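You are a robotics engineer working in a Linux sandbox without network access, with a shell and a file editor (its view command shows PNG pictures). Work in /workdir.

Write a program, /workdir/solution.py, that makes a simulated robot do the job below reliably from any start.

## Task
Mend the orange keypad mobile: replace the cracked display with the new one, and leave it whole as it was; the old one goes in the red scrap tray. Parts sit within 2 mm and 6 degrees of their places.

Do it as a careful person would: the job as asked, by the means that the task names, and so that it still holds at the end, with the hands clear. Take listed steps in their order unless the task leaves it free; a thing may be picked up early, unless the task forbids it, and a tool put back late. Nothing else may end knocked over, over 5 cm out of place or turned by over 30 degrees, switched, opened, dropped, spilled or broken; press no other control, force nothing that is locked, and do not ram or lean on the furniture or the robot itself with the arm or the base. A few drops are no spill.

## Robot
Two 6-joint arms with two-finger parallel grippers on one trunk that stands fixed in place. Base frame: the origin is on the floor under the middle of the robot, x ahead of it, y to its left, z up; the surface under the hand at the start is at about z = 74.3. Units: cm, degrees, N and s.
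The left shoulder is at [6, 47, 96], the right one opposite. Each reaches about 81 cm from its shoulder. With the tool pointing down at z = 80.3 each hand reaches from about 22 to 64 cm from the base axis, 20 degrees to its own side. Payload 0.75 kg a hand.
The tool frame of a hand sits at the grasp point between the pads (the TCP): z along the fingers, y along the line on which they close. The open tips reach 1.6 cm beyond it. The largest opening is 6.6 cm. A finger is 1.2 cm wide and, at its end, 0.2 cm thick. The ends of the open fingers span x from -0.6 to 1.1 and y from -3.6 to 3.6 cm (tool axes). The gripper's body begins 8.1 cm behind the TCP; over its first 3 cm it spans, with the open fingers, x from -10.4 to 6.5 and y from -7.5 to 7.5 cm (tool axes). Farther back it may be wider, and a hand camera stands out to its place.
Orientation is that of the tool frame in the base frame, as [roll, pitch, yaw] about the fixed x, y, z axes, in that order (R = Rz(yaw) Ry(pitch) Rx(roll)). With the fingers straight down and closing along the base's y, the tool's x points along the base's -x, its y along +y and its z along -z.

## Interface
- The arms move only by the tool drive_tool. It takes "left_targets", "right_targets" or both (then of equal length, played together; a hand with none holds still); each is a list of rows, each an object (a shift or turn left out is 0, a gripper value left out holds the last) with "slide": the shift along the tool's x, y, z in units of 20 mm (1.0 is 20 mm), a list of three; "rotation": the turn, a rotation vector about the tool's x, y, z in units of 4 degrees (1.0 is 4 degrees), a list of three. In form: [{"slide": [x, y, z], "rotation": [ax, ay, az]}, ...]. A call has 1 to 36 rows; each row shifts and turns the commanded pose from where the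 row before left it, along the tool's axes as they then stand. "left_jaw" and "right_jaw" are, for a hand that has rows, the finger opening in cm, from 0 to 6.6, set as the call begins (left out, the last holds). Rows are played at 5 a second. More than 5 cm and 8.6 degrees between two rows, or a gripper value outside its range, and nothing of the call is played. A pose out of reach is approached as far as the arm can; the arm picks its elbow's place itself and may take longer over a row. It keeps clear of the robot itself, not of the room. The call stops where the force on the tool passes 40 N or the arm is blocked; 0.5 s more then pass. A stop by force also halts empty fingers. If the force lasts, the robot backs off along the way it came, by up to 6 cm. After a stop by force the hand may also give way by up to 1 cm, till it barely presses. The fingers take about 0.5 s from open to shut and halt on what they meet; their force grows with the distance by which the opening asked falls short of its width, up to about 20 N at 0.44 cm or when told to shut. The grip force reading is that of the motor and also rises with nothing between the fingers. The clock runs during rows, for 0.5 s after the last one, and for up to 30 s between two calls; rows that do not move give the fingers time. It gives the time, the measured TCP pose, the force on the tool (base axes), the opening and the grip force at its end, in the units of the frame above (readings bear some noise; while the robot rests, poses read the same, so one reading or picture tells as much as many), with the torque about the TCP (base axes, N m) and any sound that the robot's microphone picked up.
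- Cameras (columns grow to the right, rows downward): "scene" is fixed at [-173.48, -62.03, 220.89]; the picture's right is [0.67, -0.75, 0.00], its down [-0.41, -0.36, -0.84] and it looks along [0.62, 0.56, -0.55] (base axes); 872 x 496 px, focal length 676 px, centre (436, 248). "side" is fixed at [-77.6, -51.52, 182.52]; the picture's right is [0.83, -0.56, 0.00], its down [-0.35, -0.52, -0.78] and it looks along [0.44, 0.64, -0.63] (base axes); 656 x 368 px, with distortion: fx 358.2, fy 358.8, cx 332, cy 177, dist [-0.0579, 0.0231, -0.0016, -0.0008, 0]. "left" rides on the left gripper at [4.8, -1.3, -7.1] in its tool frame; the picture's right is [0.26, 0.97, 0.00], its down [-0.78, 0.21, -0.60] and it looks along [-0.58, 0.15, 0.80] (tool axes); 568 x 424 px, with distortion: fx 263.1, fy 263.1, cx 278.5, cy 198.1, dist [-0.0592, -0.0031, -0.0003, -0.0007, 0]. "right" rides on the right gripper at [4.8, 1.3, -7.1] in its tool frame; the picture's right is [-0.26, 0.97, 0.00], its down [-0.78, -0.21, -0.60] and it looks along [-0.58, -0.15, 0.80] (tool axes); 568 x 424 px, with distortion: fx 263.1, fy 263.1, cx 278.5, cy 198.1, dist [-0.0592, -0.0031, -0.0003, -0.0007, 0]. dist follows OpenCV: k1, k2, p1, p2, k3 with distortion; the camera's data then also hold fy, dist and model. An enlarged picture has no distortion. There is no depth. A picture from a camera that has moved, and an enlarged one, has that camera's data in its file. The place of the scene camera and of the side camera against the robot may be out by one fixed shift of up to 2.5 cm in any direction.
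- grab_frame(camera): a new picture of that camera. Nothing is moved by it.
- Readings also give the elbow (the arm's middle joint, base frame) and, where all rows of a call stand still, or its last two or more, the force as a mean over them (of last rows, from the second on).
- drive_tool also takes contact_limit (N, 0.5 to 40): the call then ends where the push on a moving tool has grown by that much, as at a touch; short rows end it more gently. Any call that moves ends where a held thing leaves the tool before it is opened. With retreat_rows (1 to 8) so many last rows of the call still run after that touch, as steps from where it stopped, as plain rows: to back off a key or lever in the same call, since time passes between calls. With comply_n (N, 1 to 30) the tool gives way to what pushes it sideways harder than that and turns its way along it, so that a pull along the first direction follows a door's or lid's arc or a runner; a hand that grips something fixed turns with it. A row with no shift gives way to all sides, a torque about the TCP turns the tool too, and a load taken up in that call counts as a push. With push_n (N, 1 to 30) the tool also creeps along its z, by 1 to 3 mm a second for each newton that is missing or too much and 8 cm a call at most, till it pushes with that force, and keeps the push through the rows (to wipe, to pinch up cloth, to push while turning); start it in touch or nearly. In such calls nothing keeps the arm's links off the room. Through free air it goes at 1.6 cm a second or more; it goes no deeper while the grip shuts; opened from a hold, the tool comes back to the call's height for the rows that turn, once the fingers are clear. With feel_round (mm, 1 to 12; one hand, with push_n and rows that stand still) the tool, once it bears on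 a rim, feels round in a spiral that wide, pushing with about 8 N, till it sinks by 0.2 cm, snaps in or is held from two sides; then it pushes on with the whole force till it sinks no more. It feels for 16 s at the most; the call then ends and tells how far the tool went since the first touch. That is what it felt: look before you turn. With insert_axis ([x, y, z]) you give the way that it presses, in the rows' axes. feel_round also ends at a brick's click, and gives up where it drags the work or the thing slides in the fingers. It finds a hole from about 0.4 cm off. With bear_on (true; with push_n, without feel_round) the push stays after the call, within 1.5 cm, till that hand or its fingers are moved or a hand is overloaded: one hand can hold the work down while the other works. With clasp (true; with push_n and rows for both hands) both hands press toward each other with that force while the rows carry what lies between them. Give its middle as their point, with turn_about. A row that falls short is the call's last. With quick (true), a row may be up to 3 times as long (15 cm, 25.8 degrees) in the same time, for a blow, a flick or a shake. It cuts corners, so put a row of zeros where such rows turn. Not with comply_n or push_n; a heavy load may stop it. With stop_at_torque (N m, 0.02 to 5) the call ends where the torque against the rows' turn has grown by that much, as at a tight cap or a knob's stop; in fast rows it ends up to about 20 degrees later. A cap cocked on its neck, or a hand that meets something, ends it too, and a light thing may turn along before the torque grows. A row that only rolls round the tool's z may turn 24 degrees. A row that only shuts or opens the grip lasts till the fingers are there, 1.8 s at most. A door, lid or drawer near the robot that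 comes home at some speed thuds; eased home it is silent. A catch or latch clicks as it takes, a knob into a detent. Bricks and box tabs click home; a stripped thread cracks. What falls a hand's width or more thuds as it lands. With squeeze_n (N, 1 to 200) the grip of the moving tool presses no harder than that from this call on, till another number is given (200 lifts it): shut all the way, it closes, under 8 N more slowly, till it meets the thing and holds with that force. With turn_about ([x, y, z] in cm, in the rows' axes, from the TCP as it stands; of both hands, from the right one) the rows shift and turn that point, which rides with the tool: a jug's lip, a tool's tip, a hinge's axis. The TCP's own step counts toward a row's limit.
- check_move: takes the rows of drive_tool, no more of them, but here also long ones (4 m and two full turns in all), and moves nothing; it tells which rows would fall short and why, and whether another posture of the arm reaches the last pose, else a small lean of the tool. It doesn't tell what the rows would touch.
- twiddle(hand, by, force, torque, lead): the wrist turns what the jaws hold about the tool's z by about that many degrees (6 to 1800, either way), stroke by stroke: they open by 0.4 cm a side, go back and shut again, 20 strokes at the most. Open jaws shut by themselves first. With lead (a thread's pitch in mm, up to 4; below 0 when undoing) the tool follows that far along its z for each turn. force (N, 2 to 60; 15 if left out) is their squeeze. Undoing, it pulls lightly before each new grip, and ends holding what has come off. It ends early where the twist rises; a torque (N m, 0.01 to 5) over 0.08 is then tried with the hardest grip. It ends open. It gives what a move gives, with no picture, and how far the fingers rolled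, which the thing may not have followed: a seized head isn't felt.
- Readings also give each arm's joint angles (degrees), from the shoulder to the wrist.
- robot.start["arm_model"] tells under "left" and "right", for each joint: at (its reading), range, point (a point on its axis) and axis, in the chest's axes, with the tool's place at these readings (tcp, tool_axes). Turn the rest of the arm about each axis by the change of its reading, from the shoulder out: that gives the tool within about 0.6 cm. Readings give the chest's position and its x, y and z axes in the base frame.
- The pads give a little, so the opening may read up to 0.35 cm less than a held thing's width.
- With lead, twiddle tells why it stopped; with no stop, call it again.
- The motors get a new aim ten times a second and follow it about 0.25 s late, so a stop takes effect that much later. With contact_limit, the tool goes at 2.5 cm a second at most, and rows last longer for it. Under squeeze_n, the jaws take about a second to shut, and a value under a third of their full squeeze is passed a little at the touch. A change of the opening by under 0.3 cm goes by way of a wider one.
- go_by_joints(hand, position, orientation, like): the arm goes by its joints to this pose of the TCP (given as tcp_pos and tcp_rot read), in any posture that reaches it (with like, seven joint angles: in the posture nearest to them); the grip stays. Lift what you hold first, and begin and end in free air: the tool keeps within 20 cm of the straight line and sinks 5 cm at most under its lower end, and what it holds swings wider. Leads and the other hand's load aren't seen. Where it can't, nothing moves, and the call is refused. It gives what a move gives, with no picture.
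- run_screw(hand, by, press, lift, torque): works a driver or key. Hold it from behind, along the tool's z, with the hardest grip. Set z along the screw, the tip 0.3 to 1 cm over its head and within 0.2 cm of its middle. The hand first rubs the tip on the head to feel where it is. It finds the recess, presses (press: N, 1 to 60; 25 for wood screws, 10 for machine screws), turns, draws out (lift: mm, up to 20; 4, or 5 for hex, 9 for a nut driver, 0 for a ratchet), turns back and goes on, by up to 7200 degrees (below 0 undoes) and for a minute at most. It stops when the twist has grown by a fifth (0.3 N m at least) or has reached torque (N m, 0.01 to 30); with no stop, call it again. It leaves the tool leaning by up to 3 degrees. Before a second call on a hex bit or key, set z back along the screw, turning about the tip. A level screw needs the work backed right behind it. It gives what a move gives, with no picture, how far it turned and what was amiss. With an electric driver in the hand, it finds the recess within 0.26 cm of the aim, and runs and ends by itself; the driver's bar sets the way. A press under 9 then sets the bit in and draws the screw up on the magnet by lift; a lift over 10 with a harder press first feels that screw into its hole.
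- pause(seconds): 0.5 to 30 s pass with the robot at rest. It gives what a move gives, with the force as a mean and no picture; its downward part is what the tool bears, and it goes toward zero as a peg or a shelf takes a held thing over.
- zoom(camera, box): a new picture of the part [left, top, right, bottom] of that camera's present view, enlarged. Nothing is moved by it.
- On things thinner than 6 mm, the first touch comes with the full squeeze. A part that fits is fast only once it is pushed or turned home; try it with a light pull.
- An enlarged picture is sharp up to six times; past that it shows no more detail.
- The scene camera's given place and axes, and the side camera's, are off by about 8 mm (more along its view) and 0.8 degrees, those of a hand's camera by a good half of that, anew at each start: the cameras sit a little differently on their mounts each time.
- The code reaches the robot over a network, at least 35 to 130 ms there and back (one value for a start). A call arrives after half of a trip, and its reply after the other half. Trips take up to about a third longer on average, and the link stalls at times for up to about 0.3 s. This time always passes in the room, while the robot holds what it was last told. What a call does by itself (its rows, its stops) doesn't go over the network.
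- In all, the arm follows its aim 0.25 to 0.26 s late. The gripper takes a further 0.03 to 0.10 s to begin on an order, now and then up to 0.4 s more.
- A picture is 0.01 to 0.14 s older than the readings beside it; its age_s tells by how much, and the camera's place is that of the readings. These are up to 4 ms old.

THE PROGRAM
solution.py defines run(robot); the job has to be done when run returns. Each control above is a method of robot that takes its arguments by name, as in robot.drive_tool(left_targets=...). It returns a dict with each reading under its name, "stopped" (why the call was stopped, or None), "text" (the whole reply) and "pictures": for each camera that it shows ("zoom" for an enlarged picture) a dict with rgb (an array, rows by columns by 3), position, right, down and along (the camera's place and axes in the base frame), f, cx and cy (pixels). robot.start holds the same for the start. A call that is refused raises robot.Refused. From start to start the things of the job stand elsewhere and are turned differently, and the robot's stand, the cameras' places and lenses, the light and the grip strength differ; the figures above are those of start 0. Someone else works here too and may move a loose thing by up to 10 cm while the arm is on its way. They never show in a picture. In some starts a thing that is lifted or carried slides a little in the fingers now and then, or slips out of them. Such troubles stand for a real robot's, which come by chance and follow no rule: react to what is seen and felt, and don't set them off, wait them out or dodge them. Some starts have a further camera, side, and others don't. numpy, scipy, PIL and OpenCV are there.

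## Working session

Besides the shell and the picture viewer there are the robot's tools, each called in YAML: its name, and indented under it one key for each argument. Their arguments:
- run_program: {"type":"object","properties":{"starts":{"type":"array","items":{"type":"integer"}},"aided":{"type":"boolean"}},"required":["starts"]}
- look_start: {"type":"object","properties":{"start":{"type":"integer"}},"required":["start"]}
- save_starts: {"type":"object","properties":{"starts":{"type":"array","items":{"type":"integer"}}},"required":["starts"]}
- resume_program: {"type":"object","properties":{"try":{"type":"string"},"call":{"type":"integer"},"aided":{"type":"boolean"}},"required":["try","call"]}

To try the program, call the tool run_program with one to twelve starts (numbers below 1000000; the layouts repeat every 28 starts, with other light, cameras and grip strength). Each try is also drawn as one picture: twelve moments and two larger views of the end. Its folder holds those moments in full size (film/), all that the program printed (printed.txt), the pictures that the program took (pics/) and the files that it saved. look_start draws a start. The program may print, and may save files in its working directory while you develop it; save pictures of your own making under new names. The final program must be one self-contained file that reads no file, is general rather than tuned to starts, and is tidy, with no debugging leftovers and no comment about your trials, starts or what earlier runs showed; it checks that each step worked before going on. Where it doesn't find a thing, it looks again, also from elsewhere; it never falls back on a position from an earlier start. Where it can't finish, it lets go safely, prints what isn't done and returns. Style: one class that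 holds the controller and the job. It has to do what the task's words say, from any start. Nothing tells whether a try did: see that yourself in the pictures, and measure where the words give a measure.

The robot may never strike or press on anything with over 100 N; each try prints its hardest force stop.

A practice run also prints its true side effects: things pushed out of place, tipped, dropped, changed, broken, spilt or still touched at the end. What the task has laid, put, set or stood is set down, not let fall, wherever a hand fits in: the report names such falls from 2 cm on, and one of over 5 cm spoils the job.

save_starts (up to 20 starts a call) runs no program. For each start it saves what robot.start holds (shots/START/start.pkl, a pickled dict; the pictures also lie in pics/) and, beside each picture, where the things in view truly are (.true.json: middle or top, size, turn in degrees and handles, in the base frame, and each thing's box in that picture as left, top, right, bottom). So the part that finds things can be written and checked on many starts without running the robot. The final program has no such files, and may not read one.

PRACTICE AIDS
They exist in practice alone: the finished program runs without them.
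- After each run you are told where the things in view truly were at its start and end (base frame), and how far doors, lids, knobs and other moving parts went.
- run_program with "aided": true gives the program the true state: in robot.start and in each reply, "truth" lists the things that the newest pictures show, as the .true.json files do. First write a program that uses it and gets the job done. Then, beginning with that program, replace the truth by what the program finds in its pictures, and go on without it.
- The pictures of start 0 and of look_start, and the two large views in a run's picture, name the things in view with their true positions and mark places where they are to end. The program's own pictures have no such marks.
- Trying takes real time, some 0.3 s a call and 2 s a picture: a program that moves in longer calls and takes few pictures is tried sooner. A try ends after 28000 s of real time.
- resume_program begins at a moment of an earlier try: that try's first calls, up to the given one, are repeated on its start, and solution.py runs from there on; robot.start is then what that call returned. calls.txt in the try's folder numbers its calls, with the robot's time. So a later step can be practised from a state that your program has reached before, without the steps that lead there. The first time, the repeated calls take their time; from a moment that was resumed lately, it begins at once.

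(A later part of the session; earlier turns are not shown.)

```bash
cd /workdir && cat src/2_class.py | sed -n 520,980p
```

```text
        shots = []
        corners = project(arm.lens, apply(inv(arm.mount), finger_edges(OPEN)[0]))
        box = np.r_[np.maximum(corners.min(0) - 30, 0), np.minimum(corners.max(0) + 30, arm.lens.size)]
        for opening in (2.5, OPEN):
            self.relax(arm, opening)
            shots.append((self.photograph(arm, box), arm.opening))
        mount, share = fit_mount(arm.mount, shots)
        if share > 0.5:
            arm.mount = mount
        return share > 0.5

    def first_fix(self, arm):
        pic, view, cover = self.photograph(arm), self.view(arm), self.parts['cover']
        bare_mat = [(shape([block('mat', (-90, 90), (-90, 90), (MAT - 1, MAT))], 90), view)]
        for found in sightings(pic, view, bare_mat, cover, [(cover.seat[2, 3], True)]):
            guesses = [found @ turn(z=angle) @ inv(cover.seat) for angle in (0, 180)]
            guess = max(guesses, key=lambda T: self.trial_fit(pic, view @ T))
            before = self.estimate.copy()
            if arm is self.arms[0]:
                jig = self.jig() @ guess
                self.estimate[[0, 1, 3]] = *jig[:2, 3], heading(jig)
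            if self.fix(arm, pic, 1.2, view @ guess):
                return True
            self.estimate = before
        return False

    def trial_fit(self, pic, view):
        """How many edges of the closed phone and its jig can be matched, starting from this view."""
        scene = [(JIG, view), (COVER, view @ KINDS['cover'].seat)]
        start = search(pic, scene, [0, 1], view, 1.2, (-6, -3, 0, 3, 6))
        return refine(pic, moved(scene, [0, 1], start @ inv(view)), [0, 1], start, (1, 1, 1.5, 4, 4, 3)).count

    def survey(self):
        """Maps the mat and finds the tray and the new display."""
        for target in self.survey_places():
            arm = self.look_at(target, 27)
            if arm:
                pic = self.overview(arm)
                for part in (self.parts['tray'], self.parts['new']):
                    if part.place == 'lost':
                        self.spot(arm, pic, part)

    # ---------------------------------------------------------------- planning

    def heights(self, but=None, extra=(), surroundings=True):
        """A map of the heights of all known things. What is off the mat and away from them rises at 45 degrees."""
        heights = height_map([(JIG, np.eye(4))] + [(part.shape, part.T) for part in self.known(but)] + list(extra))
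        if not surroundings:
            return heights
        things = height_map([(part.shape, part.T) for part in self.known()]) > MAT
        unknown = self.off_mat & ~grown(np.uint8(things), 2.5)
        return np.maximum(heights, MAT + np.minimum(cv2.distanceTransform(unknown, cv2.DIST_L2, 3) * CELL, 12))

    def roughness(self):
        """For each map cell, how likely it is that a rib or a foreign thing lies there."""
        return np.nan_to_num(np.fmax(self.ribs, self.clutter), nan=0.5)

    @staticmethod
    def depth(heights, poses, points):
        """How deep the points, at each of the poses, dip into the height map; below 0 they are clear by that much."""
        points = apply(poses, points)
        return (heights[cells(points)] - points[..., 2]).max(-1)

    def strain(self, arm, tips):
        """For each fingertip pose, a cost that grows toward the end of the arm's reach and is infinite beyond."""
        cost = 0
        for rise in (0, 3.5):
            q = self.joints(arm, shift(z=rise) @ tips)
            room = np.minimum(q - arm.lowest, arm.highest - q).min(-1)
            cost = np.maximum(cost, np.where(room < 3.8, np.inf, np.maximum(8 - room, 0) * 0.3))
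        return cost

    def grips(self, part, in_phone):
        """The ways of holding a part: arm, fingertip pose in the part's frame, width and a cost."""
        for arm in self.arms:
            for x, y, angle, width, fits_phone in part.grips:
                for direction in (angle, angle + 180):
                    for lean in LEANS:
                        if in_phone and not (fits_phone and lean >= 10):
                            continue
                        T = shift(x, y, part.low + 0.5 * abs(np.sin(np.radians(lean)))) @ hand_pose(direction, lean)
                        cost = abs(lean - 15) / 12 + np.hypot(x - part.grips[0][0], y) * 0.6 + 2 * (not fits_phone)
                        yield Record(arm=arm, T=T, width=width, turn=angle, cost=cost)

    def cost(self, grip, poses, heights, in_phone):
        """What it costs to hold a part like this at each of its poses, for reach and for room round the hand."""
        tips = poses @ grip.T
        body = self.depth(heights, tips, HAND_BODY)
        cost = self.strain(grip.arm, tips) + np.where(body > -0.7, np.inf, np.maximum(body + 2.5, 0))
        if not in_phone:
            fingers = finger_points(min(grip.width + FINGER_ROOM, OPEN))
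            dip = self.depth(heights, tips, fingers)
            cost += np.where(dip > 0.6, np.inf, 12 * np.maximum(dip, 0))
            ends = apply(tips, fingers[:12])
            over_clutter = self.roughness()[cells(ends)] * (ends[..., 2] < MAT + 0.9)
            cost += 3 * over_clutter.mean(-1)
        return cost

    def takes(self, part, heights, in_phone):
        """The grips with which a part can be taken from where it is, cheapest first."""
        seated = part.place == 'seat'
        grips = list(self.grips(part, in_phone or seated))
        for grip in grips:
            grip.cost += self.cost(grip, part.T[None], heights, seated)[0] + 0.7 * (grip.arm is not self.active)
        return sorted((grip for grip in grips if np.isfinite(grip.cost)), key=lambda grip: grip.cost)

    def free_spots(self, part, heights):
        """Poses in which a part would lie on bare mat with room round it, and what each costs."""
        taken = np.uint8((heights > MAT + 0.05) | (self.roughness() > 0.3)) | self.off_mat
        room = cv2.distanceTransform(np.uint8(heights < MAT + 0.05), cv2.DIST_L2, 3) * CELL
        poses, costs = [], []
        for angle, extra in ((0, 0), (90, 2.5), (-90, 2.5)):
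            half = np.abs(rotation_by((0, 0, angle)) @ part.shape.high)[:2] + 0.35
            footprint = np.ones(2 * (half[::-1] / CELL).round().astype(int) + 1)
            free = cv2.dilate(taken, footprint, borderValue=1)[::3, ::3] == 0
            places, tight = MAP[::3, ::3][free], np.maximum(1.2 - cv2.erode(room, footprint)[::3, ::3][free], 0)
            spots = np.tile(shift(z=MAT) @ turn(z=angle), (len(places), 1, 1))
            spots[:, :2, 3] = places[:, :2]
            poses.append(spots)
            costs.append(extra + 0.7 * tight + 0.12 * norm(places[:, :2] - part.T[:2, 3], axis=1))
        return np.vstack(poses), np.concatenate(costs)

    def goals(self, part, place, heights):
        if place == 'seat':
            return part.seat[None], np.zeros(1)
        if place == 'mat':
            return self.free_spots(part, heights)
        offsets = [(x, y, angle) for x in (0, -0.8, 0.8, -1.6, 1.6) for y in (0, -0.4, 0.4) for angle in (0, 90, 180, 270)]
        poses = [self.parts['tray'].T @ shift(x, y, TRAY_FLOOR) @ turn(z=angle) for x, y, angle in offsets]
        return np.array(poses), np.array([0.6 * np.hypot(x, y) for x, y, _ in offsets])

    def best_move(self, part, grips, place, poses, costs, heights):
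        best = None
        for grip in grips:
            if not len(poses) or best and best.cost <= grip.cost + costs.min():
                break
            roll = np.abs(self.joints(grip.arm, poses @ grip.T)[:, 5] - self.joints(grip.arm, part.T @ grip.T)[5])
            total = grip.cost + costs + self.cost(grip, poses, heights, place == 'seat')
            total += np.where(roll > 135, np.inf, roll / 60)
            if total.min() < (best.cost if best else np.inf):
                best = Record(grip=grip, goal=poses[total.argmin()], place=place, cost=total.min())
        return best

    def plan(self, part, place, reserved=()):
        """The next move that brings a part to its place: straight there, or to a spot from which it can go on."""
        heights = grown(self.heights(part, reserved), 0.35)
        move = self.best_move(part, self.takes(part, heights, place == 'seat'), place,
                              *self.goals(part, place, heights), heights)
        if place == 'mat' or move and move.cost < 9:
            return move
        spots, costs = self.free_spots(part, heights)
        onward = np.full(len(spots), np.inf)
        for grip in self.grips(part, in_phone=True):
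            poses, extra = self.goals(part, place, heights)
            there = self.cost(grip, poses, heights, place == 'seat') + extra
            if len(spots) and np.isfinite(there.min()):
                roll = self.joints(grip.arm, spots @ grip.T)[:, 5] - self.joints(grip.arm, poses[there.argmin()] @ grip.T)[5]
                total = grip.cost + there.min() + self.cost(grip, spots, heights, False)
                onward = np.minimum(onward, np.where(np.abs(roll) > 120, np.inf, total))
        usable = np.isfinite(onward)
        relay = self.best_move(part, self.takes(part, heights, False), 'mat', spots[usable],
                               (costs + onward)[usable], heights)
        return relay if relay and (not move or relay.cost + 3 < move.cost) else move

    def reservations(self, part):
        """Room on the mat that has to stay free: for the displays on their way, and for larger parts still to come."""
        reserved = []

        def keep(other, T, margin):
            lo, hi = other.shape.low - margin, other.shape.high + margin
            reserved.append((shape([block('mat', (lo[0], hi[0]), (lo[1], hi[1]), (0, 0.9))], 90), T))

        new, tray = self.parts['new'], self.parts['tray']
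        if new.place in ('loose', 'mat') and part is not new:
            keep(new, new.T, 1.3)
        if part.name not in STACK:
            return reserved
        for other, place in ((self.parts['old'], 'tray'), (new, 'seat')):
            if other.place not in (place, 'lost') and tray.place != 'lost':
                move = self.plan(other, place)
                if move and move.place == 'mat':
                    keep(other, move.goal, 1.3)
                    break
        for other in (self.parts[name] for name in STACK[STACK.index(part.name) + 1:]):
            if other.place == 'seat' and other.shape.high[0] > part.shape.high[0]:
                move = self.plan(other, 'mat', reserved)
                if move:
                    keep(other, move.goal, 1.0)
        return reserved

    # ---------------------------------------------------------------- handling parts

    def pick(self, part, grip):
        """Takes a part and lifts it. Returns False, with nothing touched, if it lies other than was planned for."""
        arm, planned, opening = grip.arm, part.T, grip.width + FINGER_ROOM
        self.travel(arm, shift(z=2 if part.place == 'seat' else 3.2) @ part.T @ grip.T, opening)
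        if part.place == 'seat':
            self.inspect(arm, part)
        else:
            self.overview(arm)
            fit = self.measure_loose(arm, self.close_up(arm, part, 1.0), part, part.T, 0.8)
            if not fit.good:
                self.lose(part, 'is not where it was')
            part.T = fit.pose
        change = gap(planned, part.T)
        if norm(change[:3]) > 0.6 or norm(change[3:]) > 7:
            return False
        goal = part.T @ grip.T
        self.glide(arm, [shift(z=1.4) @ goal], 0.5)
        for _ in range(4):
            if -0.17 < self.settle(arm, goal) < 0.3 and norm(gap(goal, self.tip(arm))[:2]) < 0.3:
                break
        else:
            raise RuntimeError(f'the fingers do not get to the {part.title}')
        self.relax(arm, 0, 5)
        if abs(arm.opening - grip.width + 0.08) > 0.25:
            self.relax(arm, opening)
            raise RuntimeError(f'the fingers missed the {part.title}')
        arm.held, arm.gripped, arm.grasp = part, arm.opening, inv(self.tip(arm)) @ part.T
        arm.hold, was, part.place, part.grip = self.command(arm, arm.q), part.place, 'hand', grip
        if not self.lift(arm, 0.8):
            self.let_go(arm, was)
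            raise RuntimeError(f'the {part.title} does not come free')
        if part.clicks:
            self.clicks = min(self.clicks, part.clicks - 1)
        self.measure_held(arm)
        return True

    @staticmethod
    def landmarks(part):
        """Points on the jig's rim that a picture of a part's seat should take in."""
        return [(part.seat[0, 3] + x, y, 0) for x in (-3, 3) for y in (-3.8, 3.8)]

    @staticmethod
    def underside(part):
        lo, hi = part.shape.low, part.shape.high
        return np.array([(x, y, 0) for x in np.linspace(lo[0], hi[0], 14) for y in np.linspace(lo[1], hi[1], 7)])

    def carry(self, arm, goal):
        """Carries the held part to above a pose, as low as what lies on the way allows."""
        part = arm.held
        hand = apply(inv(arm.grasp), np.vstack([finger_points(arm.opening), HAND_BODY]))
        heights = grown(self.heights(part), 0.7)
        # The phone's pins stand over its shell, and what the map does not explain may be a rib of the mat.
        heights[heights > 0.8] = np.maximum(heights[heights > 0.8], 1.3)
        heights = np.maximum(heights, MAT + 0.8)
        way = gap(part.T, goal)
        count = int(max(norm(way[:2]), norm(way[3:]) / 6)) + 2
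        poses = np.array([between(part.T, goal, share) for share in np.linspace(0, 1, count)])
        z = poses[:, 2, 3] + self.depth(heights, poses, np.vstack([self.underside(part), hand])) + CLEARANCE
        poses[:, 2, 3] = [z[max(i - 1, 0):i + 2].max() for i in range(count)]
        self.glide(arm, poses @ inv(arm.grasp), 1.3)

    def let_go(self, arm, place):
        part, arm.held = arm.held, None
        part.place = place
        self.relax(arm, arm.gripped + 1.0, 4)
        self.rise(arm, 2)

    def set_down(self, arm, goal, place):
        """Lowers the held part onto the mat or the tray's floor, lets go and checks that it lies there."""
        part = arm.held
        self.measure_held(arm)
        self.settle(arm, shift(z=-0.05) @ goal @ inv(arm.grasp), 0.3)
        self.let_go(arm, place)
        fit = self.measure(arm, self.close_up(arm, part, 0.8), part, [part.T, goal], (0.4, 0.4, 0.2, 2, 2, 4), 0.5, (0, -4, 4))
        if not fit.good:
            self.lose(part, 'does not lie where it was set down')
        part.T = fit.pose

    def put_on_mat(self, arm, goal):
        """Sets the held part down at the goal, or at another spot if that is no longer free."""
        part = arm.held
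        for _ in range(3):
            if goal is not None:
                self.carry(arm, goal)
                self.overview(arm)
            heights = grown(self.heights(part), 0.35)
            spots, costs = self.free_spots(part, heights)
            if goal is not None and any(norm(gap(spot, goal)[:2]) < 0.8 for spot in spots):
                return self.set_down(arm, goal, 'mat')
            grip = Record(**{**vars(part.grip), 'T': inv(arm.grasp)})
            move = self.best_move(part, [grip], 'mat', spots, costs, heights)
            if move is None:
                break
            goal = move.goal
        raise RuntimeError(f'there is no room on the mat for the {part.title}')

    def put_in_tray(self, arm, goal):
        part, tray = arm.held, self.parts['tray']
        self.carry(arm, shift(z=0.01) @ goal)
        self.glide(arm, [shift(z=tray.T[2, 3] + tray.shape.high[2] + 1 - part.T[2, 3]) @ self.tip(arm)])
        pic = self.photograph(arm)
        self.fix(arm, pic, 0.6)
        fit = self.measure_loose(arm, pic, tray, tray.T, 1.2)
        if not fit.good:
            self.lose(tray, 'is not where it was')
        goal, tray.T = fit.pose @ inv(tray.T) @ goal, fit.pose
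        self.glide(arm, [shift(z=part.T[2, 3] - goal[2, 3]) @ goal @ inv(arm.grasp)], 0.5)
        self.set_down(arm, goal, 'tray')

    def misfit(self, part, T=None):
        """How far a part is off its seat: sideways at its worst corner, and the heights of middle and top corner."""
        corners = box_corners(part.shape.low, part.shape.high * (1, 1, 0)) * (1, 1, 0)
        error = apply(inv(part.seat) @ (part.T if T is None else T), corners) - corners
        return Record(side=norm(error[:, :2], axis=1).max(), height=error[:, 2].mean(), top=error[:, 2].max())

    def sight_seat(self, arm):
        pic = self.close_up(arm, arm.held, 0.3, self.landmarks(arm.held))
        if not self.fix(arm, pic):
            self.fix(arm, self.photograph(arm), 0.6)
        self.measure_held(arm, pic)

    def insert(self, arm):
        """Lowers the held part into its seat; where it lands on the rim, lifts it, looks again and tries anew."""
        part = arm.held
        if part.shape.high[0] > 6:
            # A long part hides the jig, so the last look at that is taken from beside it.
            self.carry(arm, shift(y=np.copysign(4.5, part.T[1, 3])) @ part.seat)
            self.overview(arm)
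        self.carry(arm, part.seat)
        self.sight_seat(arm)
        for attempt in range(10):
            angle = np.radians(137 * attempt)
            aside = 0.08 * (attempt > 1) * np.array([np.cos(angle), np.sin(angle)])
            home = part.seat @ inv(arm.grasp)
            self.settle(arm, shift(*aside, part.rim + 0.15) @ home, 0.05)
            if self.lower(arm, home[2, 3] - 0.05) < part.rim - 0.1 and part.clicks:
                self.bear_down(arm, 0.3)
            self.sight_seat(arm)
            miss = self.misfit(part)
            low = miss.height < min(0.24 + PROUD * bool(part.clicks), part.rim - 0.1)
            if miss.side < 0.2 and low or part.clicks and self.clicks >= part.clicks:
                self.let_go(arm, 'loose')
                return self.inspect(arm, part)
            self.lift(arm, max(part.rim + 0.9 - miss.height, 0.4))
        raise RuntimeError(f'the {part.title} does not go into its seat')

    def click_home(self, part):
        """Presses frame or cover with both fingertips until its catches hold; if they will not, it counts as loose."""
        top = part.seat[2, 3] + (part.shape.high[2] if part.name == 'cover' else 1.15)
        heights = grown(self.heights(), 0.35)
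        for x in (0.9, 0.9, 1.6) if part.name == 'frame' else (0, 0, -2.5, 2.5):
            point = shift(x, 0, top + 0.13)
            grips = [Record(arm=arm, T=hand_pose(direction, lean), cost=abs(lean - 15) / 12 + (arm is not self.active))
                     for arm in self.arms for direction in (0, 180) for lean in LEANS[:5]]
            grip = min(grips, key=lambda g: g.cost + self.cost(g, point[None], heights, True)[0])
            arm = grip.arm
            self.travel(arm, shift(z=2) @ point @ grip.T, 4.2)
            self.inspect(arm, part)
            if part.place != 'seat':
                return
            self.settle(arm, point @ grip.T, 0.15)
            for degrees in (0.3, 0.8, 1.5, 2.2):
                if self.clicks < part.clicks:
                    self.bear_down(arm, degrees)
            self.rise(arm, 1.5, 0.3)
            if self.clicks >= part.clicks:
                part.T = part.seat
                return
        part.place = 'loose'

    def back_off(self):
        """After a failed step: sets down what the hand still holds, opens it and takes it up."""
        arm = self.active
        for attempt in range(4 if arm else 0):
            try:
                if arm.held and attempt == 0:
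                    self.put_on_mat(arm, None)
                elif arm.held:
                    part = arm.held
                    self.lower(arm, self.tip(arm)[2, 3] + self.depth(self.heights(part), part.T, self.underside(part)))
                    self.let_go(arm, 'lost')
                self.relax(arm, max(arm.opening, arm.gripped + 0.6))
                return self.rise(arm, max(3.5 - self.tip(arm)[2, 3], 0.5))
            except RuntimeError as trouble:
                print(f'Backing off: {trouble}.')

    # ---------------------------------------------------------------- the job

    def bring(self, part, place):
        """One move of a part toward its place."""
        move = self.plan(part, place, self.reservations(part)) or self.plan(part, place)
        if move is None and part.place == 'seat':
            raise RuntimeError(f'there is no way to move the {part.title}')
        if move is None:
            self.lose(part, 'cannot be taken as it seems to lie')
        if not self.pick(part, move.grip):
            return
        if move.place == 'seat':
            self.insert(move.grip.arm)
        elif move.place == 'tray':
            self.put_in_tray(move.grip.arm, move.goal)
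        else:
            self.put_on_mat(move.grip.arm, move.goal)

    def unfinished(self):
        """The parts that are not yet as they are to end, in the order of the work."""
        return [part for part in (self.parts[name] for name in ['old', 'new'] + STACK[::-1])
                if part.place != ('tray' if part.name == 'old' else 'seat') or self.clicks < part.clicks]

    @staticmethod
    def on_phone(part):
        foot = apply(part.T, Mender.underside(part))
        return part.place == 'seat' or (np.abs(foot[:, :2]) < (6.8, 2.9)).all(1).any()

    def step(self):
        """Does the next thing that the state of the work calls for."""
        for thing in self.parts.values():
            if thing.place == 'lost' and (thing.name != 'tray' or self.parts['old'].place != 'tray'):
                return self.find(thing)
        part, frame = self.unfinished()[0], self.parts['frame']
        if part.place == 'seat' and part.clicks:
            return self.click_home(part)
        in_the_way = [other for other in map(self.parts.get, ABOVE[part.name]) if self.on_phone(other)]
        if not in_the_way:
            return self.bring(part, 'tray' if part.name == 'old' else 'seat')
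        # A frame that is not held by its catch would come up with the parts in its pockets.
        if in_the_way[0].name in STACK[1:4] and frame.place == 'seat' and self.clicks < frame.clicks:
            return self.click_home(frame)
        return self.bring(in_the_way[0], 'mat')

    def mend(self):
        self.find_phone()
        self.survey()
        failures = 0
        for _ in range(STEPS):
            if not self.unfinished():
                return
            try:
                self.step()
            except RuntimeError as trouble:
                print(f'Trying again: {trouble}.')
                self.back_off()
                failures += 1
                if failures > FAILURES:
                    raise
        raise RuntimeError('the work does not get on')

    def work(self):
        try:
            self.mend()
            print('The new display is in, the phone is closed and the cracked display lies in the tray.')
        except (RuntimeError, self.robot.Refused) as trouble:
            left = ', '.join(part.title for part in self.unfinished())
            print(f'Not finished: {trouble}. Not in place: {left or "nothing"}.')
        try:
            self.back_off()
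            if self.active:
                self.retire(self.active)
        except (RuntimeError, self.robot.Refused) as trouble:
            print(f'The hand could not be taken clear: {trouble}.')


def run(robot):
    Mender(robot).work()
```

```bash
cd /workdir && sed -n 1,215p src/1_base.py
```

```text
"""Mends the keypad mobile: takes it apart, swaps the cracked display for the new one and closes it again.

Lengths are in cm, angles in degrees, poses are 4x4 matrices. The work is done in the jig's frame: its origin is the
middle of the jig's top, x points to the phone's camera end and z up. A part's origin is the middle of its foot.
"""
from types import SimpleNamespace as Record

import cv2
import numpy as np
from numpy.linalg import inv, norm
from scipy.fft import irfft2, rfft2
from scipy.spatial.transform import Rotation


# ---------------------------------------------------------------- poses

def pose(rotation=None, position=(0, 0, 0)):
    T = np.eye(4)
    T[:3, 3] = position
    if rotation is not None:
        T[:3, :3] = rotation
    return T


def rotation_by(vector):
    return cv2.Rodrigues(np.radians(np.asarray(vector, float)))[0]


def shift(x=0.0, y=0.0, z=0.0):
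    return pose(None, (x, y, z))


def turn(x=0.0, y=0.0, z=0.0):
    return pose(rotation_by((x, y, z)))


def apply(T, points):
    return np.asarray(points, float) @ np.swapaxes(T[..., :3, :3], -1, -2) + (T[..., None, :3, 3] if T.ndim > 2
                                                                              else T[:3, 3])


def twist(x):
    return pose(rotation_by(x[3:]), x[:3])


def untwist(T):
    return np.r_[T[:3, 3], np.degrees(Rotation.from_matrix(T[:3, :3]).as_rotvec())]


def gap(A, B):
    """Shift and turn from pose A to pose B, in the frame that both are given in."""
    return untwist(pose(B[:3, :3] @ A[:3, :3].T, B[:3, 3] - A[:3, 3]))


def between(A, B, share):
    step = gap(A, B) * share
    return pose(rotation_by(step[3:]) @ A[:3, :3], A[:3, 3] + step[:3])


def heading(T):
    return np.degrees(np.arctan2(T[1, 0], T[0, 0]))


def slope(T):
    return np.degrees(np.arccos(np.clip(T[2, 2], -1, 1)))


def levelled(T, z):
    return shift(T[0, 3], T[1, 3], z) @ turn(z=heading(T))


def unit(v):
    return v / np.maximum(norm(v, axis=-1, keepdims=True), 1e-9)


# ---------------------------------------------------------------- what the things look like

# Each colour with the share by which its brightness varies.
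COLOURS = {
    'mat': ((80, 130, 168), .25), 'wall': ((80, 115, 145), .4), 'metal': ((170, 165, 163), .35),
    'red': ((170, 44, 42), .3), 'orange': ((250, 136, 62), .15), 'stripe': ((203, 102, 46), .03),
    'black': ((42, 40, 42), .3), 'dark': ((80, 81, 82), .25), 'shade': ((58, 58, 60), .45),
    'grey': ((145, 145, 148), .12), 'yellow': ((250, 195, 50), .2), 'lens': ((80, 72, 62), .3),
    'white': ((215, 216, 210), .12), 'key': ((146, 149, 140), .05), 'sheet': ((145, 141, 130), .12),
    'green': ((54, 170, 78), .15), 'navy': ((45, 70, 108), .25), 'flex': ((215, 132, 50), .2),
    'gold': ((160, 122, 42), .55), 'glass': ((30, 40, 95), .5), 'cell': ((48, 108, 74), .2), 'pad': ((185, 146, 60), .3),
}
COLOUR_INDEX = {name: i for i, name in enumerate(COLOURS)}
RGB = np.array([rgb for rgb, _ in COLOURS.values()], np.float32)
SPREAD = np.array([spread for _, spread in COLOURS.values()], np.float32)
GLOSSY = np.isin(list(COLOURS), ['red', 'orange', 'stripe', 'yellow', 'green', 'flex', 'gold', 'cell', 'pad'])


def contrast_tables(ceiling):
    """For each pair of colours, clipped at a ceiling: the channel weights that best tell them apart, and how well."""
    rgb = np.minimum(RGB, ceiling)
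    varying = SPREAD[:, None] * RGB * (RGB < ceiling)
    variance = varying[:, :, None] * varying[:, None]
    step = rgb[:, None] - rgb
    w = np.linalg.solve(14 ** 2 * np.eye(3) + variance[:, None] + variance, step[..., None])[..., 0]
    power = np.maximum((w * step).sum(-1), 1e-6)
    return np.float32(w / power[..., None]), np.sqrt(power)


def block(colour, x, y, z, corner=0.05, bevel=0.0, edges='t', side=None):
    """A box. Its top (t) and bottom (b) outlines, short of its rounded corners, are looked for in pictures."""
    return Record(colour=colour, side=side or colour, lo=np.array([x[0], y[0], z[0]], float),
                  hi=np.array([x[1], y[1], z[1]], float), round=False, corner=corner, bevel=bevel, edges=edges)


def patch(colour, x, y, z, edges='t'):
    return block(colour, x, y, (z - 0.01, z + 0.003), 0.02, edges=edges)


def disc(colour, x, y, z, rx, ry=None, edges='t'):
    solid = patch(colour, (x - rx, x + rx), (y - (ry or rx), y + (ry or rx)), z, edges)
    solid.round = True
    return solid


def pair(near, far):
    return [(near, far), (-far, -near)]


def outline(solid, up, step):
    """Points along the top or bottom outline of a solid, each with its direction."""
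    middle, half = (solid.lo + solid.hi) / 2, (solid.hi - solid.lo) / 2
    middle[2] += up * (half[2] - solid.bevel)
    if solid.round:
        count = max(4, int(1.5 * np.pi * (half[0] + half[1]) / step))
        for a in np.linspace(0, 2 * np.pi, count, endpoint=False):
            yield middle + half * (np.cos(a), np.sin(a), 0), half * (-np.sin(a), np.cos(a), 0)
        return
    for axis in (0, 1):
        length = max(half[axis] - solid.corner - 0.04, 0)
        count = max(1, round(2 * length / step))
        along, across = np.eye(3)[axis], np.eye(3)[1 - axis]
        for t in ((np.arange(count) + 0.5) / count * 2 - 1) * length:
            for sign in (1, -1):
                yield middle + along * t + across * sign * (half[1 - axis] - solid.bevel), np.cross([0, 0, sign], across)


def shape(solids, step=0.2):
    edges = [(point, direction, up, solid.bevel, i) for i, solid in enumerate(solids)
             for up in (1 if face == 't' else -1 for face in solid.edges)
             for point, direction in outline(solid, up, step)]
    points, directions, ups, bevels, owners = map(np.array, zip(*edges))
    directions = unit(directions)
    lo, hi = np.array([s.lo for s in solids]), np.array([s.hi for s in solids])
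    return Record(lo=lo, hi=hi, round=np.array([s.round for s in solids]), low=lo.min(0), high=hi.max(0),
                  colour=np.array([[COLOUR_INDEX[s.colour], COLOUR_INDEX[s.side]] for s in solids]),
                  points=points, directions=directions, bevels=bevels, owners=owners,
                  outward=np.cross(directions, [0, 0, 1.0]) + ups[:, None] * [0, 0, 1.0])


def box_corners(lo, hi):
    return np.array([(x, y, z) for x in (lo[0], hi[0]) for y in (lo[1], hi[1]) for z in (lo[2], hi[2])])


def display(face, marks):
    return shape([block('white', (-2.6, 2.6), (-2.1, 2.1), (0, 0.54), edges='tb'),
                  patch(face, (-2.49, 2.49), (-1.99, 1.99), 0.55, '' if face == 'white' else 't'),
                  patch('flex', (-2.6, -0.8), (-1, 1), 0.56), patch('dark', (-1.28, -0.93), (-0.78, 0.78), 0.6)] + marks)


MAT = -2.0
JIG = shape(
    [block('mat', (-60, 60), (-60, 60), (MAT - 1, MAT), edges=''),
     block('wall', (-8.79, 8.79), (-3.79, 3.79), (MAT, -0.06), edges=''),
     block('metal', (-8.8, 8.8), (-3.8, 3.8), (-0.06, 0), 0.5), disc('yellow', -4, -3.3, 0.04, 0.39)]
    + [block('red', x, (-2.2, 2.2), (0, 0.7), 0.1, 0.08) for x in pair(6.63, 7.59)]
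    + [block('red', x, y, (0, 0.45), 0.1, 0.08) for x in pair(5.2, 6.2) for y in pair(2.7, 3.2)]
    # The phone's front shell and keypad, which stay in the jig.
    + [block('dark', (-6.6, 6.6), (-2.7, 2.7), (0.12, 0.3), 0.45, 0.08, 'b'),
       block('dark', (-6.6, -2.5), (-2.7, 2.7), (0.3, 0.9), 0.45),
       block('dark', (-2.5, 0.57), (-2.25, 2.25), (0.3, 0.9), edges=''),
       block('dark', (5.83, 6.6), (-2.7, 2.7), (0.3, 0.9), 0.45), patch('white', (-5.73, 0.3), (-2.12, 2.12), 0.9)]
    + [block('dark', (5, 6.1), y, (0.3, 0.9)) for y in pair(2.13, 2.7)]
    + [disc('key', -5.18 + 0.958 * i, y, 0.905, 0.3, 0.42) for i in range(6) for y in (-1.26, 0, 1.26)])
BOARD = shape(
    [block('navy', (-6.2, 6.2), (-2.35, 2.35), (0, 0.1)), block('metal', (0.33, 2.11), (-1.54, 1.54), (0.1, 0.42))]
    + [patch('pad', (-0.7, -0.28), (y - 0.14, y + 0.14), 0.14) for y in (-0.2, -0.7, -1.2)])
FRAME = shape(
    [block('grey', (-6.15, 6.15), y, (0.67, 1.13), 0) for y in pair(2.1, 2.7)]
    + [block('grey', x, (-2.25, 2.25), (0.67, 1.15), 0) for x in pair(5.9, 6.6)]
    + [block('grey', x, (-2.1, 2.1), (0.67, 1.15), side='shade')
       for x in ((-5.95, -5.53), (-0.15, 0.23), (2.21, 2.6), (4.17, 4.57), (5.83, 5.95))]
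    + [block('grey', x, y, (0.67, 1.15), side='shade')
       for x, half in (((-5.55, -0.1), 2.03), ((0.18, 2.25), 1.64), ((2.56, 4.2), 1.53), ((4.53, 5.87), 0.63))
       for y in pair(half, 2.12)]
    + [block('grey', x, (-2.7, 2.7), (0.57, 1.14), edges='') for x in pair(5.9, 6.45)]
    + [block('grey', (-2.45, 4.95), y, (0, 0.67), edges='b') for y in pair(2.4, 2.7)]
    + [block('grey', x, (-2.4, 2.4), (1.15, 1.42), edges='') for x in pair(6.0, 6.3)])
BATTERY = shape([block('cell', (-2.69, 2.62), (-2, 2), (0.3, 1.0), 0.1, 0.05),
                 patch('white', (1.65, 2.53), (-1.92, 1.92), 1.08)], 0.13)
SPEAKER = shape([block('dark', (-0.77, 0.77), (-1.52, 1.52), (0.3, 0.97), bevel=0.03),
                 disc('white', 0.01, 0, 1.07, 0.55, 1.17), disc('dark', 0.01, 0, 1.1, 0.35, 0.885)], 0.15)
CAMERA = shape([block('gold', (-0.585, 0.585), (-0.585, 0.585), (0.3, 0.9)),
                disc('shade', 0, 0, 1.0, 0.421), disc('glass', 0, 0, 1.02, 0.211)], 0.08)
COVER = shape(
    [block('orange', (-6.6, 6.6), (-2.7, 2.7), (0.05, 0.9), 0.45, 0.08, 'tb'), disc('lens', 5.2, 0, 0.92, 0.55)]
    + [patch('stripe', (-5.29 + 0.54 * k, -5.07 + 0.54 * k), (-1.66, 1.66), 0.91) for k in range(10)]
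    + [disc('lens', x, y, 0.9, 0.1, edges='') for x in (2.93, 3.35, 3.77) for y in np.arange(-2.5, 3) * 0.51])
TRAY_FLOOR = 0.4
TRAY = shape([block('red', (-5.4, 5.4), (-4.4, 4.4), (0, TRAY_FLOOR), edges='')]
             + [block('red', x, (-4.7, 4.7), (0, 2.4), 1.0) for x in pair(5.2, 5.75)]
             + [block('red', (-5.7, 5.7), y, (0, 2.4), 1.0) for y in pair(4.2, 4.75)], 0.3)


def kind(title, form, seat=(0, 0, 0), rim=0.0, low=0.0, width=0.0, along=(0,), others=(), symmetry=360, clicks=0):
    """A thing of the job.

    rim: how far over its seat it rests when it misses it. low: the lowest that a fingertip goes over its foot.
    width, along: the grip across it and the places along it where the fingers have room in the phone.
    others: grips (x, y, turn, width) for outside the phone. clicks: how many catches hold once it is home.
```

```bash
cd /workdir && sed -n 215,260p src/1_base.py; grep -n "^def " src/1_base.py | sed -n 20,80p; sed -n '/^# -.*arm/,$p' src/1_base.py | head -120; cat src/dev.py
```

```text
    others: grips (x, y, turn, width) for outside the phone. clicks: how many catches hold once it is home.
    """
    grips = [(x, 0, 0, width, True) for x in along] + [(*grip, False) for grip in others]
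    return Record(title=title, shape=form, seat=shift(*seat), rim=rim, low=low, grips=grips, symmetry=symmetry,
                  clicks=clicks)


OFF_CENTRE = [(x, 0, 0, 5.4) for x in (-1.5, 1.5, -3, 3, -4.5, 4.5)]
DISPLAY = dict(seat=(3.2, 0, 0.3), rim=0.6, low=0.04, width=4.2, along=(0, -0.6, 0.5, -1.2),
               others=[(1.2, 0, 0, 4.2)] + [(0, y, 90, 5.2) for y in (0, -1.2, 1.2)])
KINDS = {
    'cover': kind('back cover', COVER, (0, 0, 1.5), 0.25, 0.27, 5.4, others=OFF_CENTRE, clicks=2),
    'battery': kind('battery', BATTERY, (-2.82, 0, 1), 0.5, 0.56, 4.0, (0, -0.8, 0.8), [(0, 0, 90, 5.36)]),
    'speaker': kind('speaker', SPEAKER, (3.38, 0, 1), 0.5, 0.54, 3.0, others=[(0, 0, 90, 1.54)], symmetry=180),
    'camera': kind('camera module', CAMERA, (5.2, 0, 1), 0.5, 0.54, 1.2, (-0.08,), [(0, 0, 90, 1.2)], symmetry=90),
    'frame': kind('middle frame', FRAME, (0, 0, 0.33), 0.7, 0.47, 5.4, others=OFF_CENTRE, clicks=1),
    'board': kind('main board', BOARD, (0, 0, 0.9), 0.4, 0.15, 3.08, (1.2,), [(1.22, 0, 90, 1.78)]),
    'old': kind('cracked display', display('sheet', []), **DISPLAY),
    'new': kind('new display', display('white', [disc('green', 1.3, 0.1, 0.56, 0.7)]), **DISPLAY),
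    'tray': kind('scrap tray', TRAY, symmetry=180),
}
STACK = ['cover', 'battery', 'speaker', 'camera', 'frame', 'board']
# What has to be out of the phone before a part can be taken out or put in, from the top down.
ABOVE = {'old': STACK, 'new': STACK, 'board': STACK[:5], 'frame': STACK[:4], 'camera': STACK[:1], 'speaker': STACK[:1],
         'battery': STACK[:1], 'cover': [], 'tray': []}
# How far frame and cover stand over their seats till their catches hold.
PROUD = 0.17


# ---------------------------------------------------------------- pictures

def lens_of(shot):
    axes = np.array([shot['right'], shot['down'], shot['along']]).T
    return Record(f=np.array([shot['f'], shot.get('fy', shot['f'])]), c=np.array([shot['cx'], shot['cy']]) - 0.5,
                  k=np.array(shot.get('dist', [0] * 5), float), size=np.array(shot['rgb'].shape[1::-1]),
                  given=pose(Rotation.from_matrix(axes).as_matrix(), shot['position']))


def bluish(rgb):
    return (rgb[..., 2] > 1.3 * rgb[..., 0]) & (rgb[..., 1] > 1.12 * rgb[..., 0]) & (rgb[..., 2] > 45)


def picture(shot, gain=(1, 1, 1), scene=()):
    """A picture, balanced so that the mat has its known colour; by the given gain where little mat shows."""
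    pic = lens_of(shot)
    rgb = shot['rgb'].astype(np.float32)
143:def shape(solids, step=0.2):
156:def box_corners(lo, hi):
160:def display(face, marks):
210:def kind(title, form, seat=(0, 0, 0), rim=0.0, low=0.0, width=0.0, along=(0,), others=(), symmetry=360, clicks=0):
246:def lens_of(shot):
253:def bluish(rgb):
257:def picture(shot, gain=(1, 1, 1), scene=()):
271:def project(lens, X):
280:def rays(lens, uv):
287:def sample(image, uv):
292:def in_view(pic, uv):
297:def likeness(pic, rgb, colour):
315:def cast(scene, directions):
345:def moved(scene, moving, motion):
349:def visible_edges(pic, scene, moving):
379:def edge_offsets(pic, edges, reach):
394:def edge_jacobian(pic, edges, T):
401:def refine(pic, scene, moving, start, sigma, reaches=(6, 4, 2), traced=None):
424:def search(pic, scene, moving, start, span, turns=(0,)):
450:def agreement(pic, scene, k):
474:def cells(points):
480:def disk(radius):
484:def grown(image, margin):
488:def height_map(members):
498:def stamp(form, angle):
507:def sightings(pic, view, scene, thing, levels):
547:def about(axis, angle):
556:def forward(arm, q):
563:def inverse(arm, T):
575:def sag(q):
581:def hand_pose(direction, lean):
586:def finger_points(opening):
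594:def finger_edges(opening):
606:def finger_mask(pic, mount, opening):
619:def fit_mount(mount, shots):
# ---------------------------------------------------------------- the arm and its hand

TIP = shift(z=1.6)
# Joints: waist, upper arm from the vertical, elbow bend, forearm roll, wrist pitch, tool roll.
FRICTION = np.array([0.18, 0.95, 0.5, 0.27, 0.33, 0.18])


def about(axis, angle):
    """Rotation matrices about the y (1) or z (2) axis, for any array of angles."""
    c, s = np.cos(np.radians(angle)), np.sin(np.radians(angle))
    i, j = (axis + 1) % 3, (axis + 2) % 3
    R = np.zeros(np.shape(angle) + (3, 3))
    R[..., axis, axis], R[..., i, i], R[..., j, j], R[..., j, i], R[..., i, j] = 1, c, c, s, -s
    return R


def forward(arm, q):
    upper = about(2, q[0]) @ about(1, q[1])
    lower = upper @ about(1, q[2])
    tool = lower @ about(2, q[3]) @ about(1, q[4]) @ about(2, q[5])
    return pose(tool, arm.shoulder + arm.links @ [upper[:, 2], lower[:, 2], tool[:, 2]])


def inverse(arm, T):
    """Joints for one tool pose or an array of them; the elbow comes out straight where it is out of reach."""
    upper, lower, hand = arm.links
    x, y, z = np.moveaxis(T[..., :3, 3] - hand * T[..., :3, 2] - arm.shoulder, -1, 0)
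    bend = np.arccos(np.clip((x * x + y * y + z * z - upper ** 2 - lower ** 2) / (2 * upper * lower), -1, 1))
    lean = np.arctan2(np.hypot(x, y), z) - np.arctan2(lower * np.sin(bend), upper + lower * np.cos(bend))
    waist = np.arctan2(y, x)
    W = np.swapaxes(about(2, np.degrees(waist)) @ about(1, np.degrees(lean + bend)), -1, -2) @ T[..., :3, :3]
    return np.degrees(np.stack([waist, lean, bend, np.arctan2(W[..., 1, 2], W[..., 0, 2]),
                                np.arccos(np.clip(W[..., 2, 2], -1, 1)), np.arctan2(W[..., 2, 1], -W[..., 2, 0])], -1))


def sag(q):
    """By how much the joints must be told to stand higher than wanted, for the arm's own weight."""
    upper, lower = np.sin(np.radians([q[1], q[1] + q[2]]))
    return np.array([0, -0.88 * upper - 0.47 * lower, -0.47 * lower, 0, -0.15, 0])


def hand_pose(direction, lean):
    """Fingers down, the camera on the side that direction names, and the tips swung toward that side by lean."""
    return turn(z=direction) @ turn(y=-lean) @ turn(x=180)


def finger_points(opening):
    return np.array([(x, side * (opening / 2 + y), -d) for d in (0, 0.6, 1.2, 2, 3, 4.5) for side in (1, -1)
                     for x in np.linspace(-0.5 - 0.35 * d, 0.5 + 0.21 * d, 3) for y in (0.1 * d, 0.21 + 0.42 * d)])


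HAND_BODY = np.array([(x, y, -9.7) for x in np.linspace(-10.4, 6.5, 7) for y in np.linspace(-7.5, 7.5, 7)])


def finger_edges(opening):
    """Points and directions along the outline of the fingers' ends, in the fingertips' frame."""
    points, directions = [], []
    for side in (1, -1):
        for a, b in (((0.49, 0, 0), (-0.49, 0, 0)), ((1.12, 1.47, -3), (0.49, 0.21, 0)),
                     ((-0.49, 0, 0), (-1.55, 0.3, -3))):
            a, b = ((np.array(p) + (0, opening / 2, 0)) * (1, side, 1) for p in (a, b))
            points += [a + (b - a) * u for u in np.linspace(0.1, 0.9, 13)]
            directions += [unit(b - a) * side] * 13
    return np.array(points), np.array(directions)


def finger_mask(pic, mount, opening):
    end = [(0.49, 0, 0), (-0.49, 0, 0), (0.49, 0.21, 0), (-0.49, 0.21, 0)]
    waist = [(1.4, 2.0, -4.2), (1.4, 0.38, -4.2), (-1.95, 0.38, -4.2), (-1.95, 2.0, -4.2)]
    root = [(x, y, z) for x, z in ((2.1, -5.6), (2.65, -6.4), (2.7, -8), (-3.3, -8)) for y in (0.66, 2.95)]
    mask = np.zeros(pic.size[::-1], np.uint8)
    for side in (1, -1):
        for hull in (end + waist, waist + root):
            X = apply(inv(mount), (np.array(hull) + (0, opening / 2, 0)) * (1, side, 1))
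            X[:, 2] = np.maximum(X[:, 2], 0.8)
            cv2.fillConvexPoly(mask, cv2.convexHull(np.clip(project(pic, X), -4000, 4000).round().astype(np.int32)), 1)
    return cv2.dilate(mask, np.ones((7, 7), np.uint8))


def fit_mount(mount, shots):
    """The camera's place against the fingertips, from (picture, opening) pairs, and the share of edges that fit."""
    mount = mount.copy()
    for reach in (45, 25, 12, 6, 3, 3):
        rows, offsets, view = [], [], inv(mount)
        for pic, opening in shots:
            points, directions = finger_edges(opening)
            X = apply(view, points)
            uv = project(pic, X)
            tangent = unit(project(pic, X + 0.01 * directions @ view[:3, :3].T) - uv)
            edges = Record(X=X, uv=uv, tangent=tangent, normal=np.c_[-tangent[:, 1], tangent[:, 0]],
                           weights=np.tile(pic.contrast[COLOUR_INDEX['mat'], COLOUR_INDEX['black']], (len(X), 1)))
            offset, found, _ = edge_offsets(pic, edges, reach)
            found &= ((uv > 3) & (uv < pic.size - 4)).all(1)
            rows.append(edge_jacobian(pic, edges, view)[found, :3])
            offsets.append(offset[found])
        J, offsets, x = np.vstack(rows), np.concatenate(offsets), np.zeros(3)
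        for scale in (reach, reach / 2, reach / 4, reach / 4):
            w = 1 / (1 + ((offsets - J @ x) / scale) ** 2) ** 2
            x = np.linalg.solve(J.T @ (J * w[:, None]) + np.eye(3), J.T @ (w * offsets))
        mount[:3, 3] -= x
    return mount, np.sum(np.abs(offsets - J @ x) < 1.2) / (len(shots) * len(X))


# ================= development wrapper
import pickle,time,builtins,traceback
np.set_printoptions(precision=2,suppress=True,linewidth=220)
def L(*a):
    with open('log.txt','a') as f: builtins.print(*a,file=f)
def print(*a): builtins.print(*a); L('PRINT',*a)
WORDS=(('cover','back cover'),('frame','middle frame'),('board','main board'),('battery','battery'),('speaker','speaker'),('camera','camera module'),('old','cracked'),('new','new display'),('shell','front shell'),('tray','scrap tray'))
class Spy:
    def __init__(s,r): s.r=r; s.start=r.start; s.Refused=r.Refused; s.n=0; s.last=r.start; s.time=0; s.truth=r.start.get('truth'); s.shot=None
    def __getattr__(s,name):
        f=getattr(s.r,name)
        def call(**k):
            s.n+=1; r=f(**k); s.time=r.get('time',s.time)
            if name in ('grab_frame','zoom'): s.shot=list(r['pictures'].values())[0]; s.truth=r.get('truth')
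            else: s.last=r
            extra=[l[:250] for l in r['text'].split('\n') if l.startswith(('heard','stopped','row')) ]
            if r.get('stopped') or extra: L('  !',s.time,r.get('stopped'),extra)
            return r
        return call
def overlay(pic,scene,moving,text):
    im=np.clip(pic.rgb,0,255).astype(np.uint8).copy()
    for c in cv2.findContours(pic.hidden,cv2.RETR_LIST,cv2.CHAIN_APPROX_SIMPLE)[0]: cv2.polylines(im,[c],True,(120,120,0))
    e=visible_edges(pic,scene,moving)
    if len(e.X):
        r,found,_=edge_offsets(pic,e,2)
        for uv,g in zip(e.uv,found&(abs(r)<1)): cv2.circle(im,tuple(int(v) for v in uv.round()),1,(0,255,0) if g else (255,0,255),-1)
    cv2.putText(im,text,(3,14),0,.5,(255,255,0)); return im
class Dev(Mender):
    def __init__(s,robot):
        s.nv=0; s.moves=[]; s.origin=None; super().__init__(Spy(robot))
        t=s.true().get('shell'); s.origin=t and t['centre']
    def true(s):
        tr=s.robot.truth; out={}
        for t in (tr.get('things',[]) if isinstance(tr,dict) else tr or []):
            for key,word in WORDS:
                if 'centre' in t and word in t['name']: out[key]=t
        return out
    def T(s,name):
        t=s.true().get(name); o=s.origin
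        if not t or not o: return ''
        return f"TRUE {o[1]-t['centre'][1]:.1f},{t['centre'][0]-o[0]:.1f} z{t['foot_top_z'][0]-76.3:.1f}..{t['foot_top_z'][1]-76.3:.1f} y{t['yaw']+90:.0f} t{t.get('tilt')}"
    def state(s): return dict(estimate=s.estimate,covariance=s.covariance,arms=[{k:(v.name if k=='held' and v else v) for k,v in vars(a).items()} for a in s.arms],active=s.active and s.active.side,
        parts={n:dict(T=p.T,place=p.place,**({'grip':{**vars(p.grip),'arm':p.grip.arm.side}} if hasattr(p,'grip') else {})) for n,p in s.parts.items()},ribs=s.ribs.astype('f2'),clutter=s.clutter.astype('f2'),mat_seen=s.mat_seen,off_mat=s.off_mat,clicks=s.clicks)
    def photograph(s,arm,box=None):
        pic=super().photograph(arm,box); s.nv+=1; pic.no=s.nv; shot=dict(s.robot.shot); shot['rgb']=cv2.imencode('.png',shot['rgb'])[1]
        import zlib; open(f'p{s.nv:03d}.pkl','wb').write(zlib.compress(pickle.dumps(dict(shot=shot,side=arm.side,state=s.state(),truth=s.true(),origin=s.origin)),1))
        return pic
    def save(s,pic,scene,moving,tag): cv2.imwrite(f'v{pic.no:03d}{tag}.jpg',overlay(pic,scene,moving,f'{pic.no} {tag}')[:,:,::-1])
    def fix(s,arm,pic,span=None,guess=None):
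        before=s.tip(arm); ok=super().fix(arm,pic,span,guess); sc=s.scene(s.view(arm)); mv=[0]+[i+1 for i,p in enumerate(s.known()) if p.place=='seat']
        e=visible_edges(pic,sc,mv); n=0
        if len(e.X): r,f,_=edge_offsets(pic,e,2); n=int((f&(abs(r)<1)).sum())
        L(f'   p{pic.no} fix',arm.side[0],'ok' if ok else 'FAILED',f'{n}/{len(e.X)} jump',gap(before,s.tip(arm)),'tip',s.tip(arm)[:3,3]); s.save(pic,sc,mv,'fix'); return ok
    def measure(s,arm,pic,part,*a,**k):
        f=super().measure(arm,pic,part,*a,**k); sc=s.scene(s.view(arm),but=part)
        L(f'   p{pic.no} see {part.name}','ok' if f.good else 'BAD',f'sh{f.share:.2f} n{f.count} col{f.colours:.2f}',untwist(f.pose),'d',untwist(inv(part.T)@f.pose),s.T(part.name)); s.save(pic,sc+[(part.shape,f.T)],[len(sc)],part.name); return f
    def calibrate(s,arm):
        m=arm.mount; ok=super().calibrate(arm); L('mount',arm.side,ok,arm.mount[:3,3]-m[:3,3]); return ok
    def glide(s,arm,goals,step=1.5,opening=None):
        q0=arm.q; super().glide(arm,goals,step,opening); e=gap(goals[-1],s.tip(arm))
        s.moves.append((arm.side,step,bool(arm.held),q0,s.joints(arm,goals[-1]),arm.q,inverse(arm,arm.aim),e))
    def play(s,arm,commands,opening=None):
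        q0=arm.q; super().play(arm,commands,opening)
        if len(commands)==1: s.steps.append((arm.side,commands[0]-q0-sag(q0),arm.q-q0))
        if s.verbose and arm.held: L('      ->',untwist(inv(arm.held.seat)@arm.held.T),'did',arm.q-q0,'F',s.robot.last[arm.side+'_force'][2])
    steps=[]
    verbose=False
    def insert(s,arm):
        L('  insert',s.robot.time); s.verbose=True
        try: return super().insert(arm)
        finally: s.verbose=False
    def pick(s,part,grip):
        L(f'== pick {part.name} from {part.place} t={s.robot.time} call {s.robot.n} cpu {time.process_time():.0f}',grip.arm.side,'at',grip.T[:3,3],'dir %.0f lean %.0f cost %.1f'%(heading(grip.T),np.degrees(np.arcsin(grip.T[2,0])),grip.cost))
        ok=super().pick(part,grip); a=grip.arm
        if ok: L('  held w',a.opening,'grasp off',untwist(grip.T@a.grasp),'clicks',s.clicks)
        return ok
    def relax(s,arm,opening=None,rows=3):
        super().relax(arm,opening,rows)
        if opening==0: L('  shut w',arm.opening,'tip',s.tip(arm)[:3,3])
    def settle(s,arm,goal,*a,**k):
        n=s.robot.n; m=super().settle(arm,goal,*a,**k); L('     settle',s.robot.n-n,gap(goal,s.tip(arm))); return m
    def carry(s,arm,goal): L('  carry to',untwist(goal)); super().carry(arm,goal)
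    def let_go(s,arm,place): L('  let go',untwist(arm.held.T),'F',s.robot.last[arm.side+'_force']); super().let_go(arm,place)
    def bear_down(s,arm,d): super().bear_down(arm,d); L('  bear',d,'tip',s.tip(arm)[:3,3],'F',s.robot.last[arm.side+'_force'],'clicks',s.clicks)
    def dump(s):
        for a in s.arms: L(a.side,'leads',a.leads[0],a.leads[1])
        pickle.dump(s.steps,open('steps.pkl','wb'))
        L('END t',s.robot.time,'calls',s.robot.n,'pics',s.nv,'cpu %.0f'%time.process_time(),'jig',s.estimate[:4]); pickle.dump((s.moves,s.state()),open('moves.pkl','wb'))
def run(robot):
    S=Dev(robot)
    try: S.work()
    except Exception: print(traceback.format_exc())
    finally: S.dump()
```

```bash
cd /workdir && grep -n -i -e 'left the tool' -e 'now the measured' -e 'slipped' runs/032_start11/log.txt runs/032_start1/log.txt | cut -c1-400
```

```text
runs/032_start11/log.txt:107:  ! 234.9 stopped in row 9 (right hand): the held thing left the tool; the commanded pose is now the measured one ['stopped in row 9 (right hand): the held thing left the tool; the commanded pose is now the measured one']
runs/032_start11/log.txt:108:PRINT Trying again: the cracked display slipped out of the fingers.
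runs/032_start1/log.txt:234:  ! 475.6 stopped in row 1 (right hand): the held thing left the tool; the commanded pose is now the measured one ['stopped in row 1 (right hand): the held thing left the tool; the commanded pose is now the measured one']
runs/032_start1/log.txt:235:PRINT Trying again: the main board slipped out of the fingers.
```

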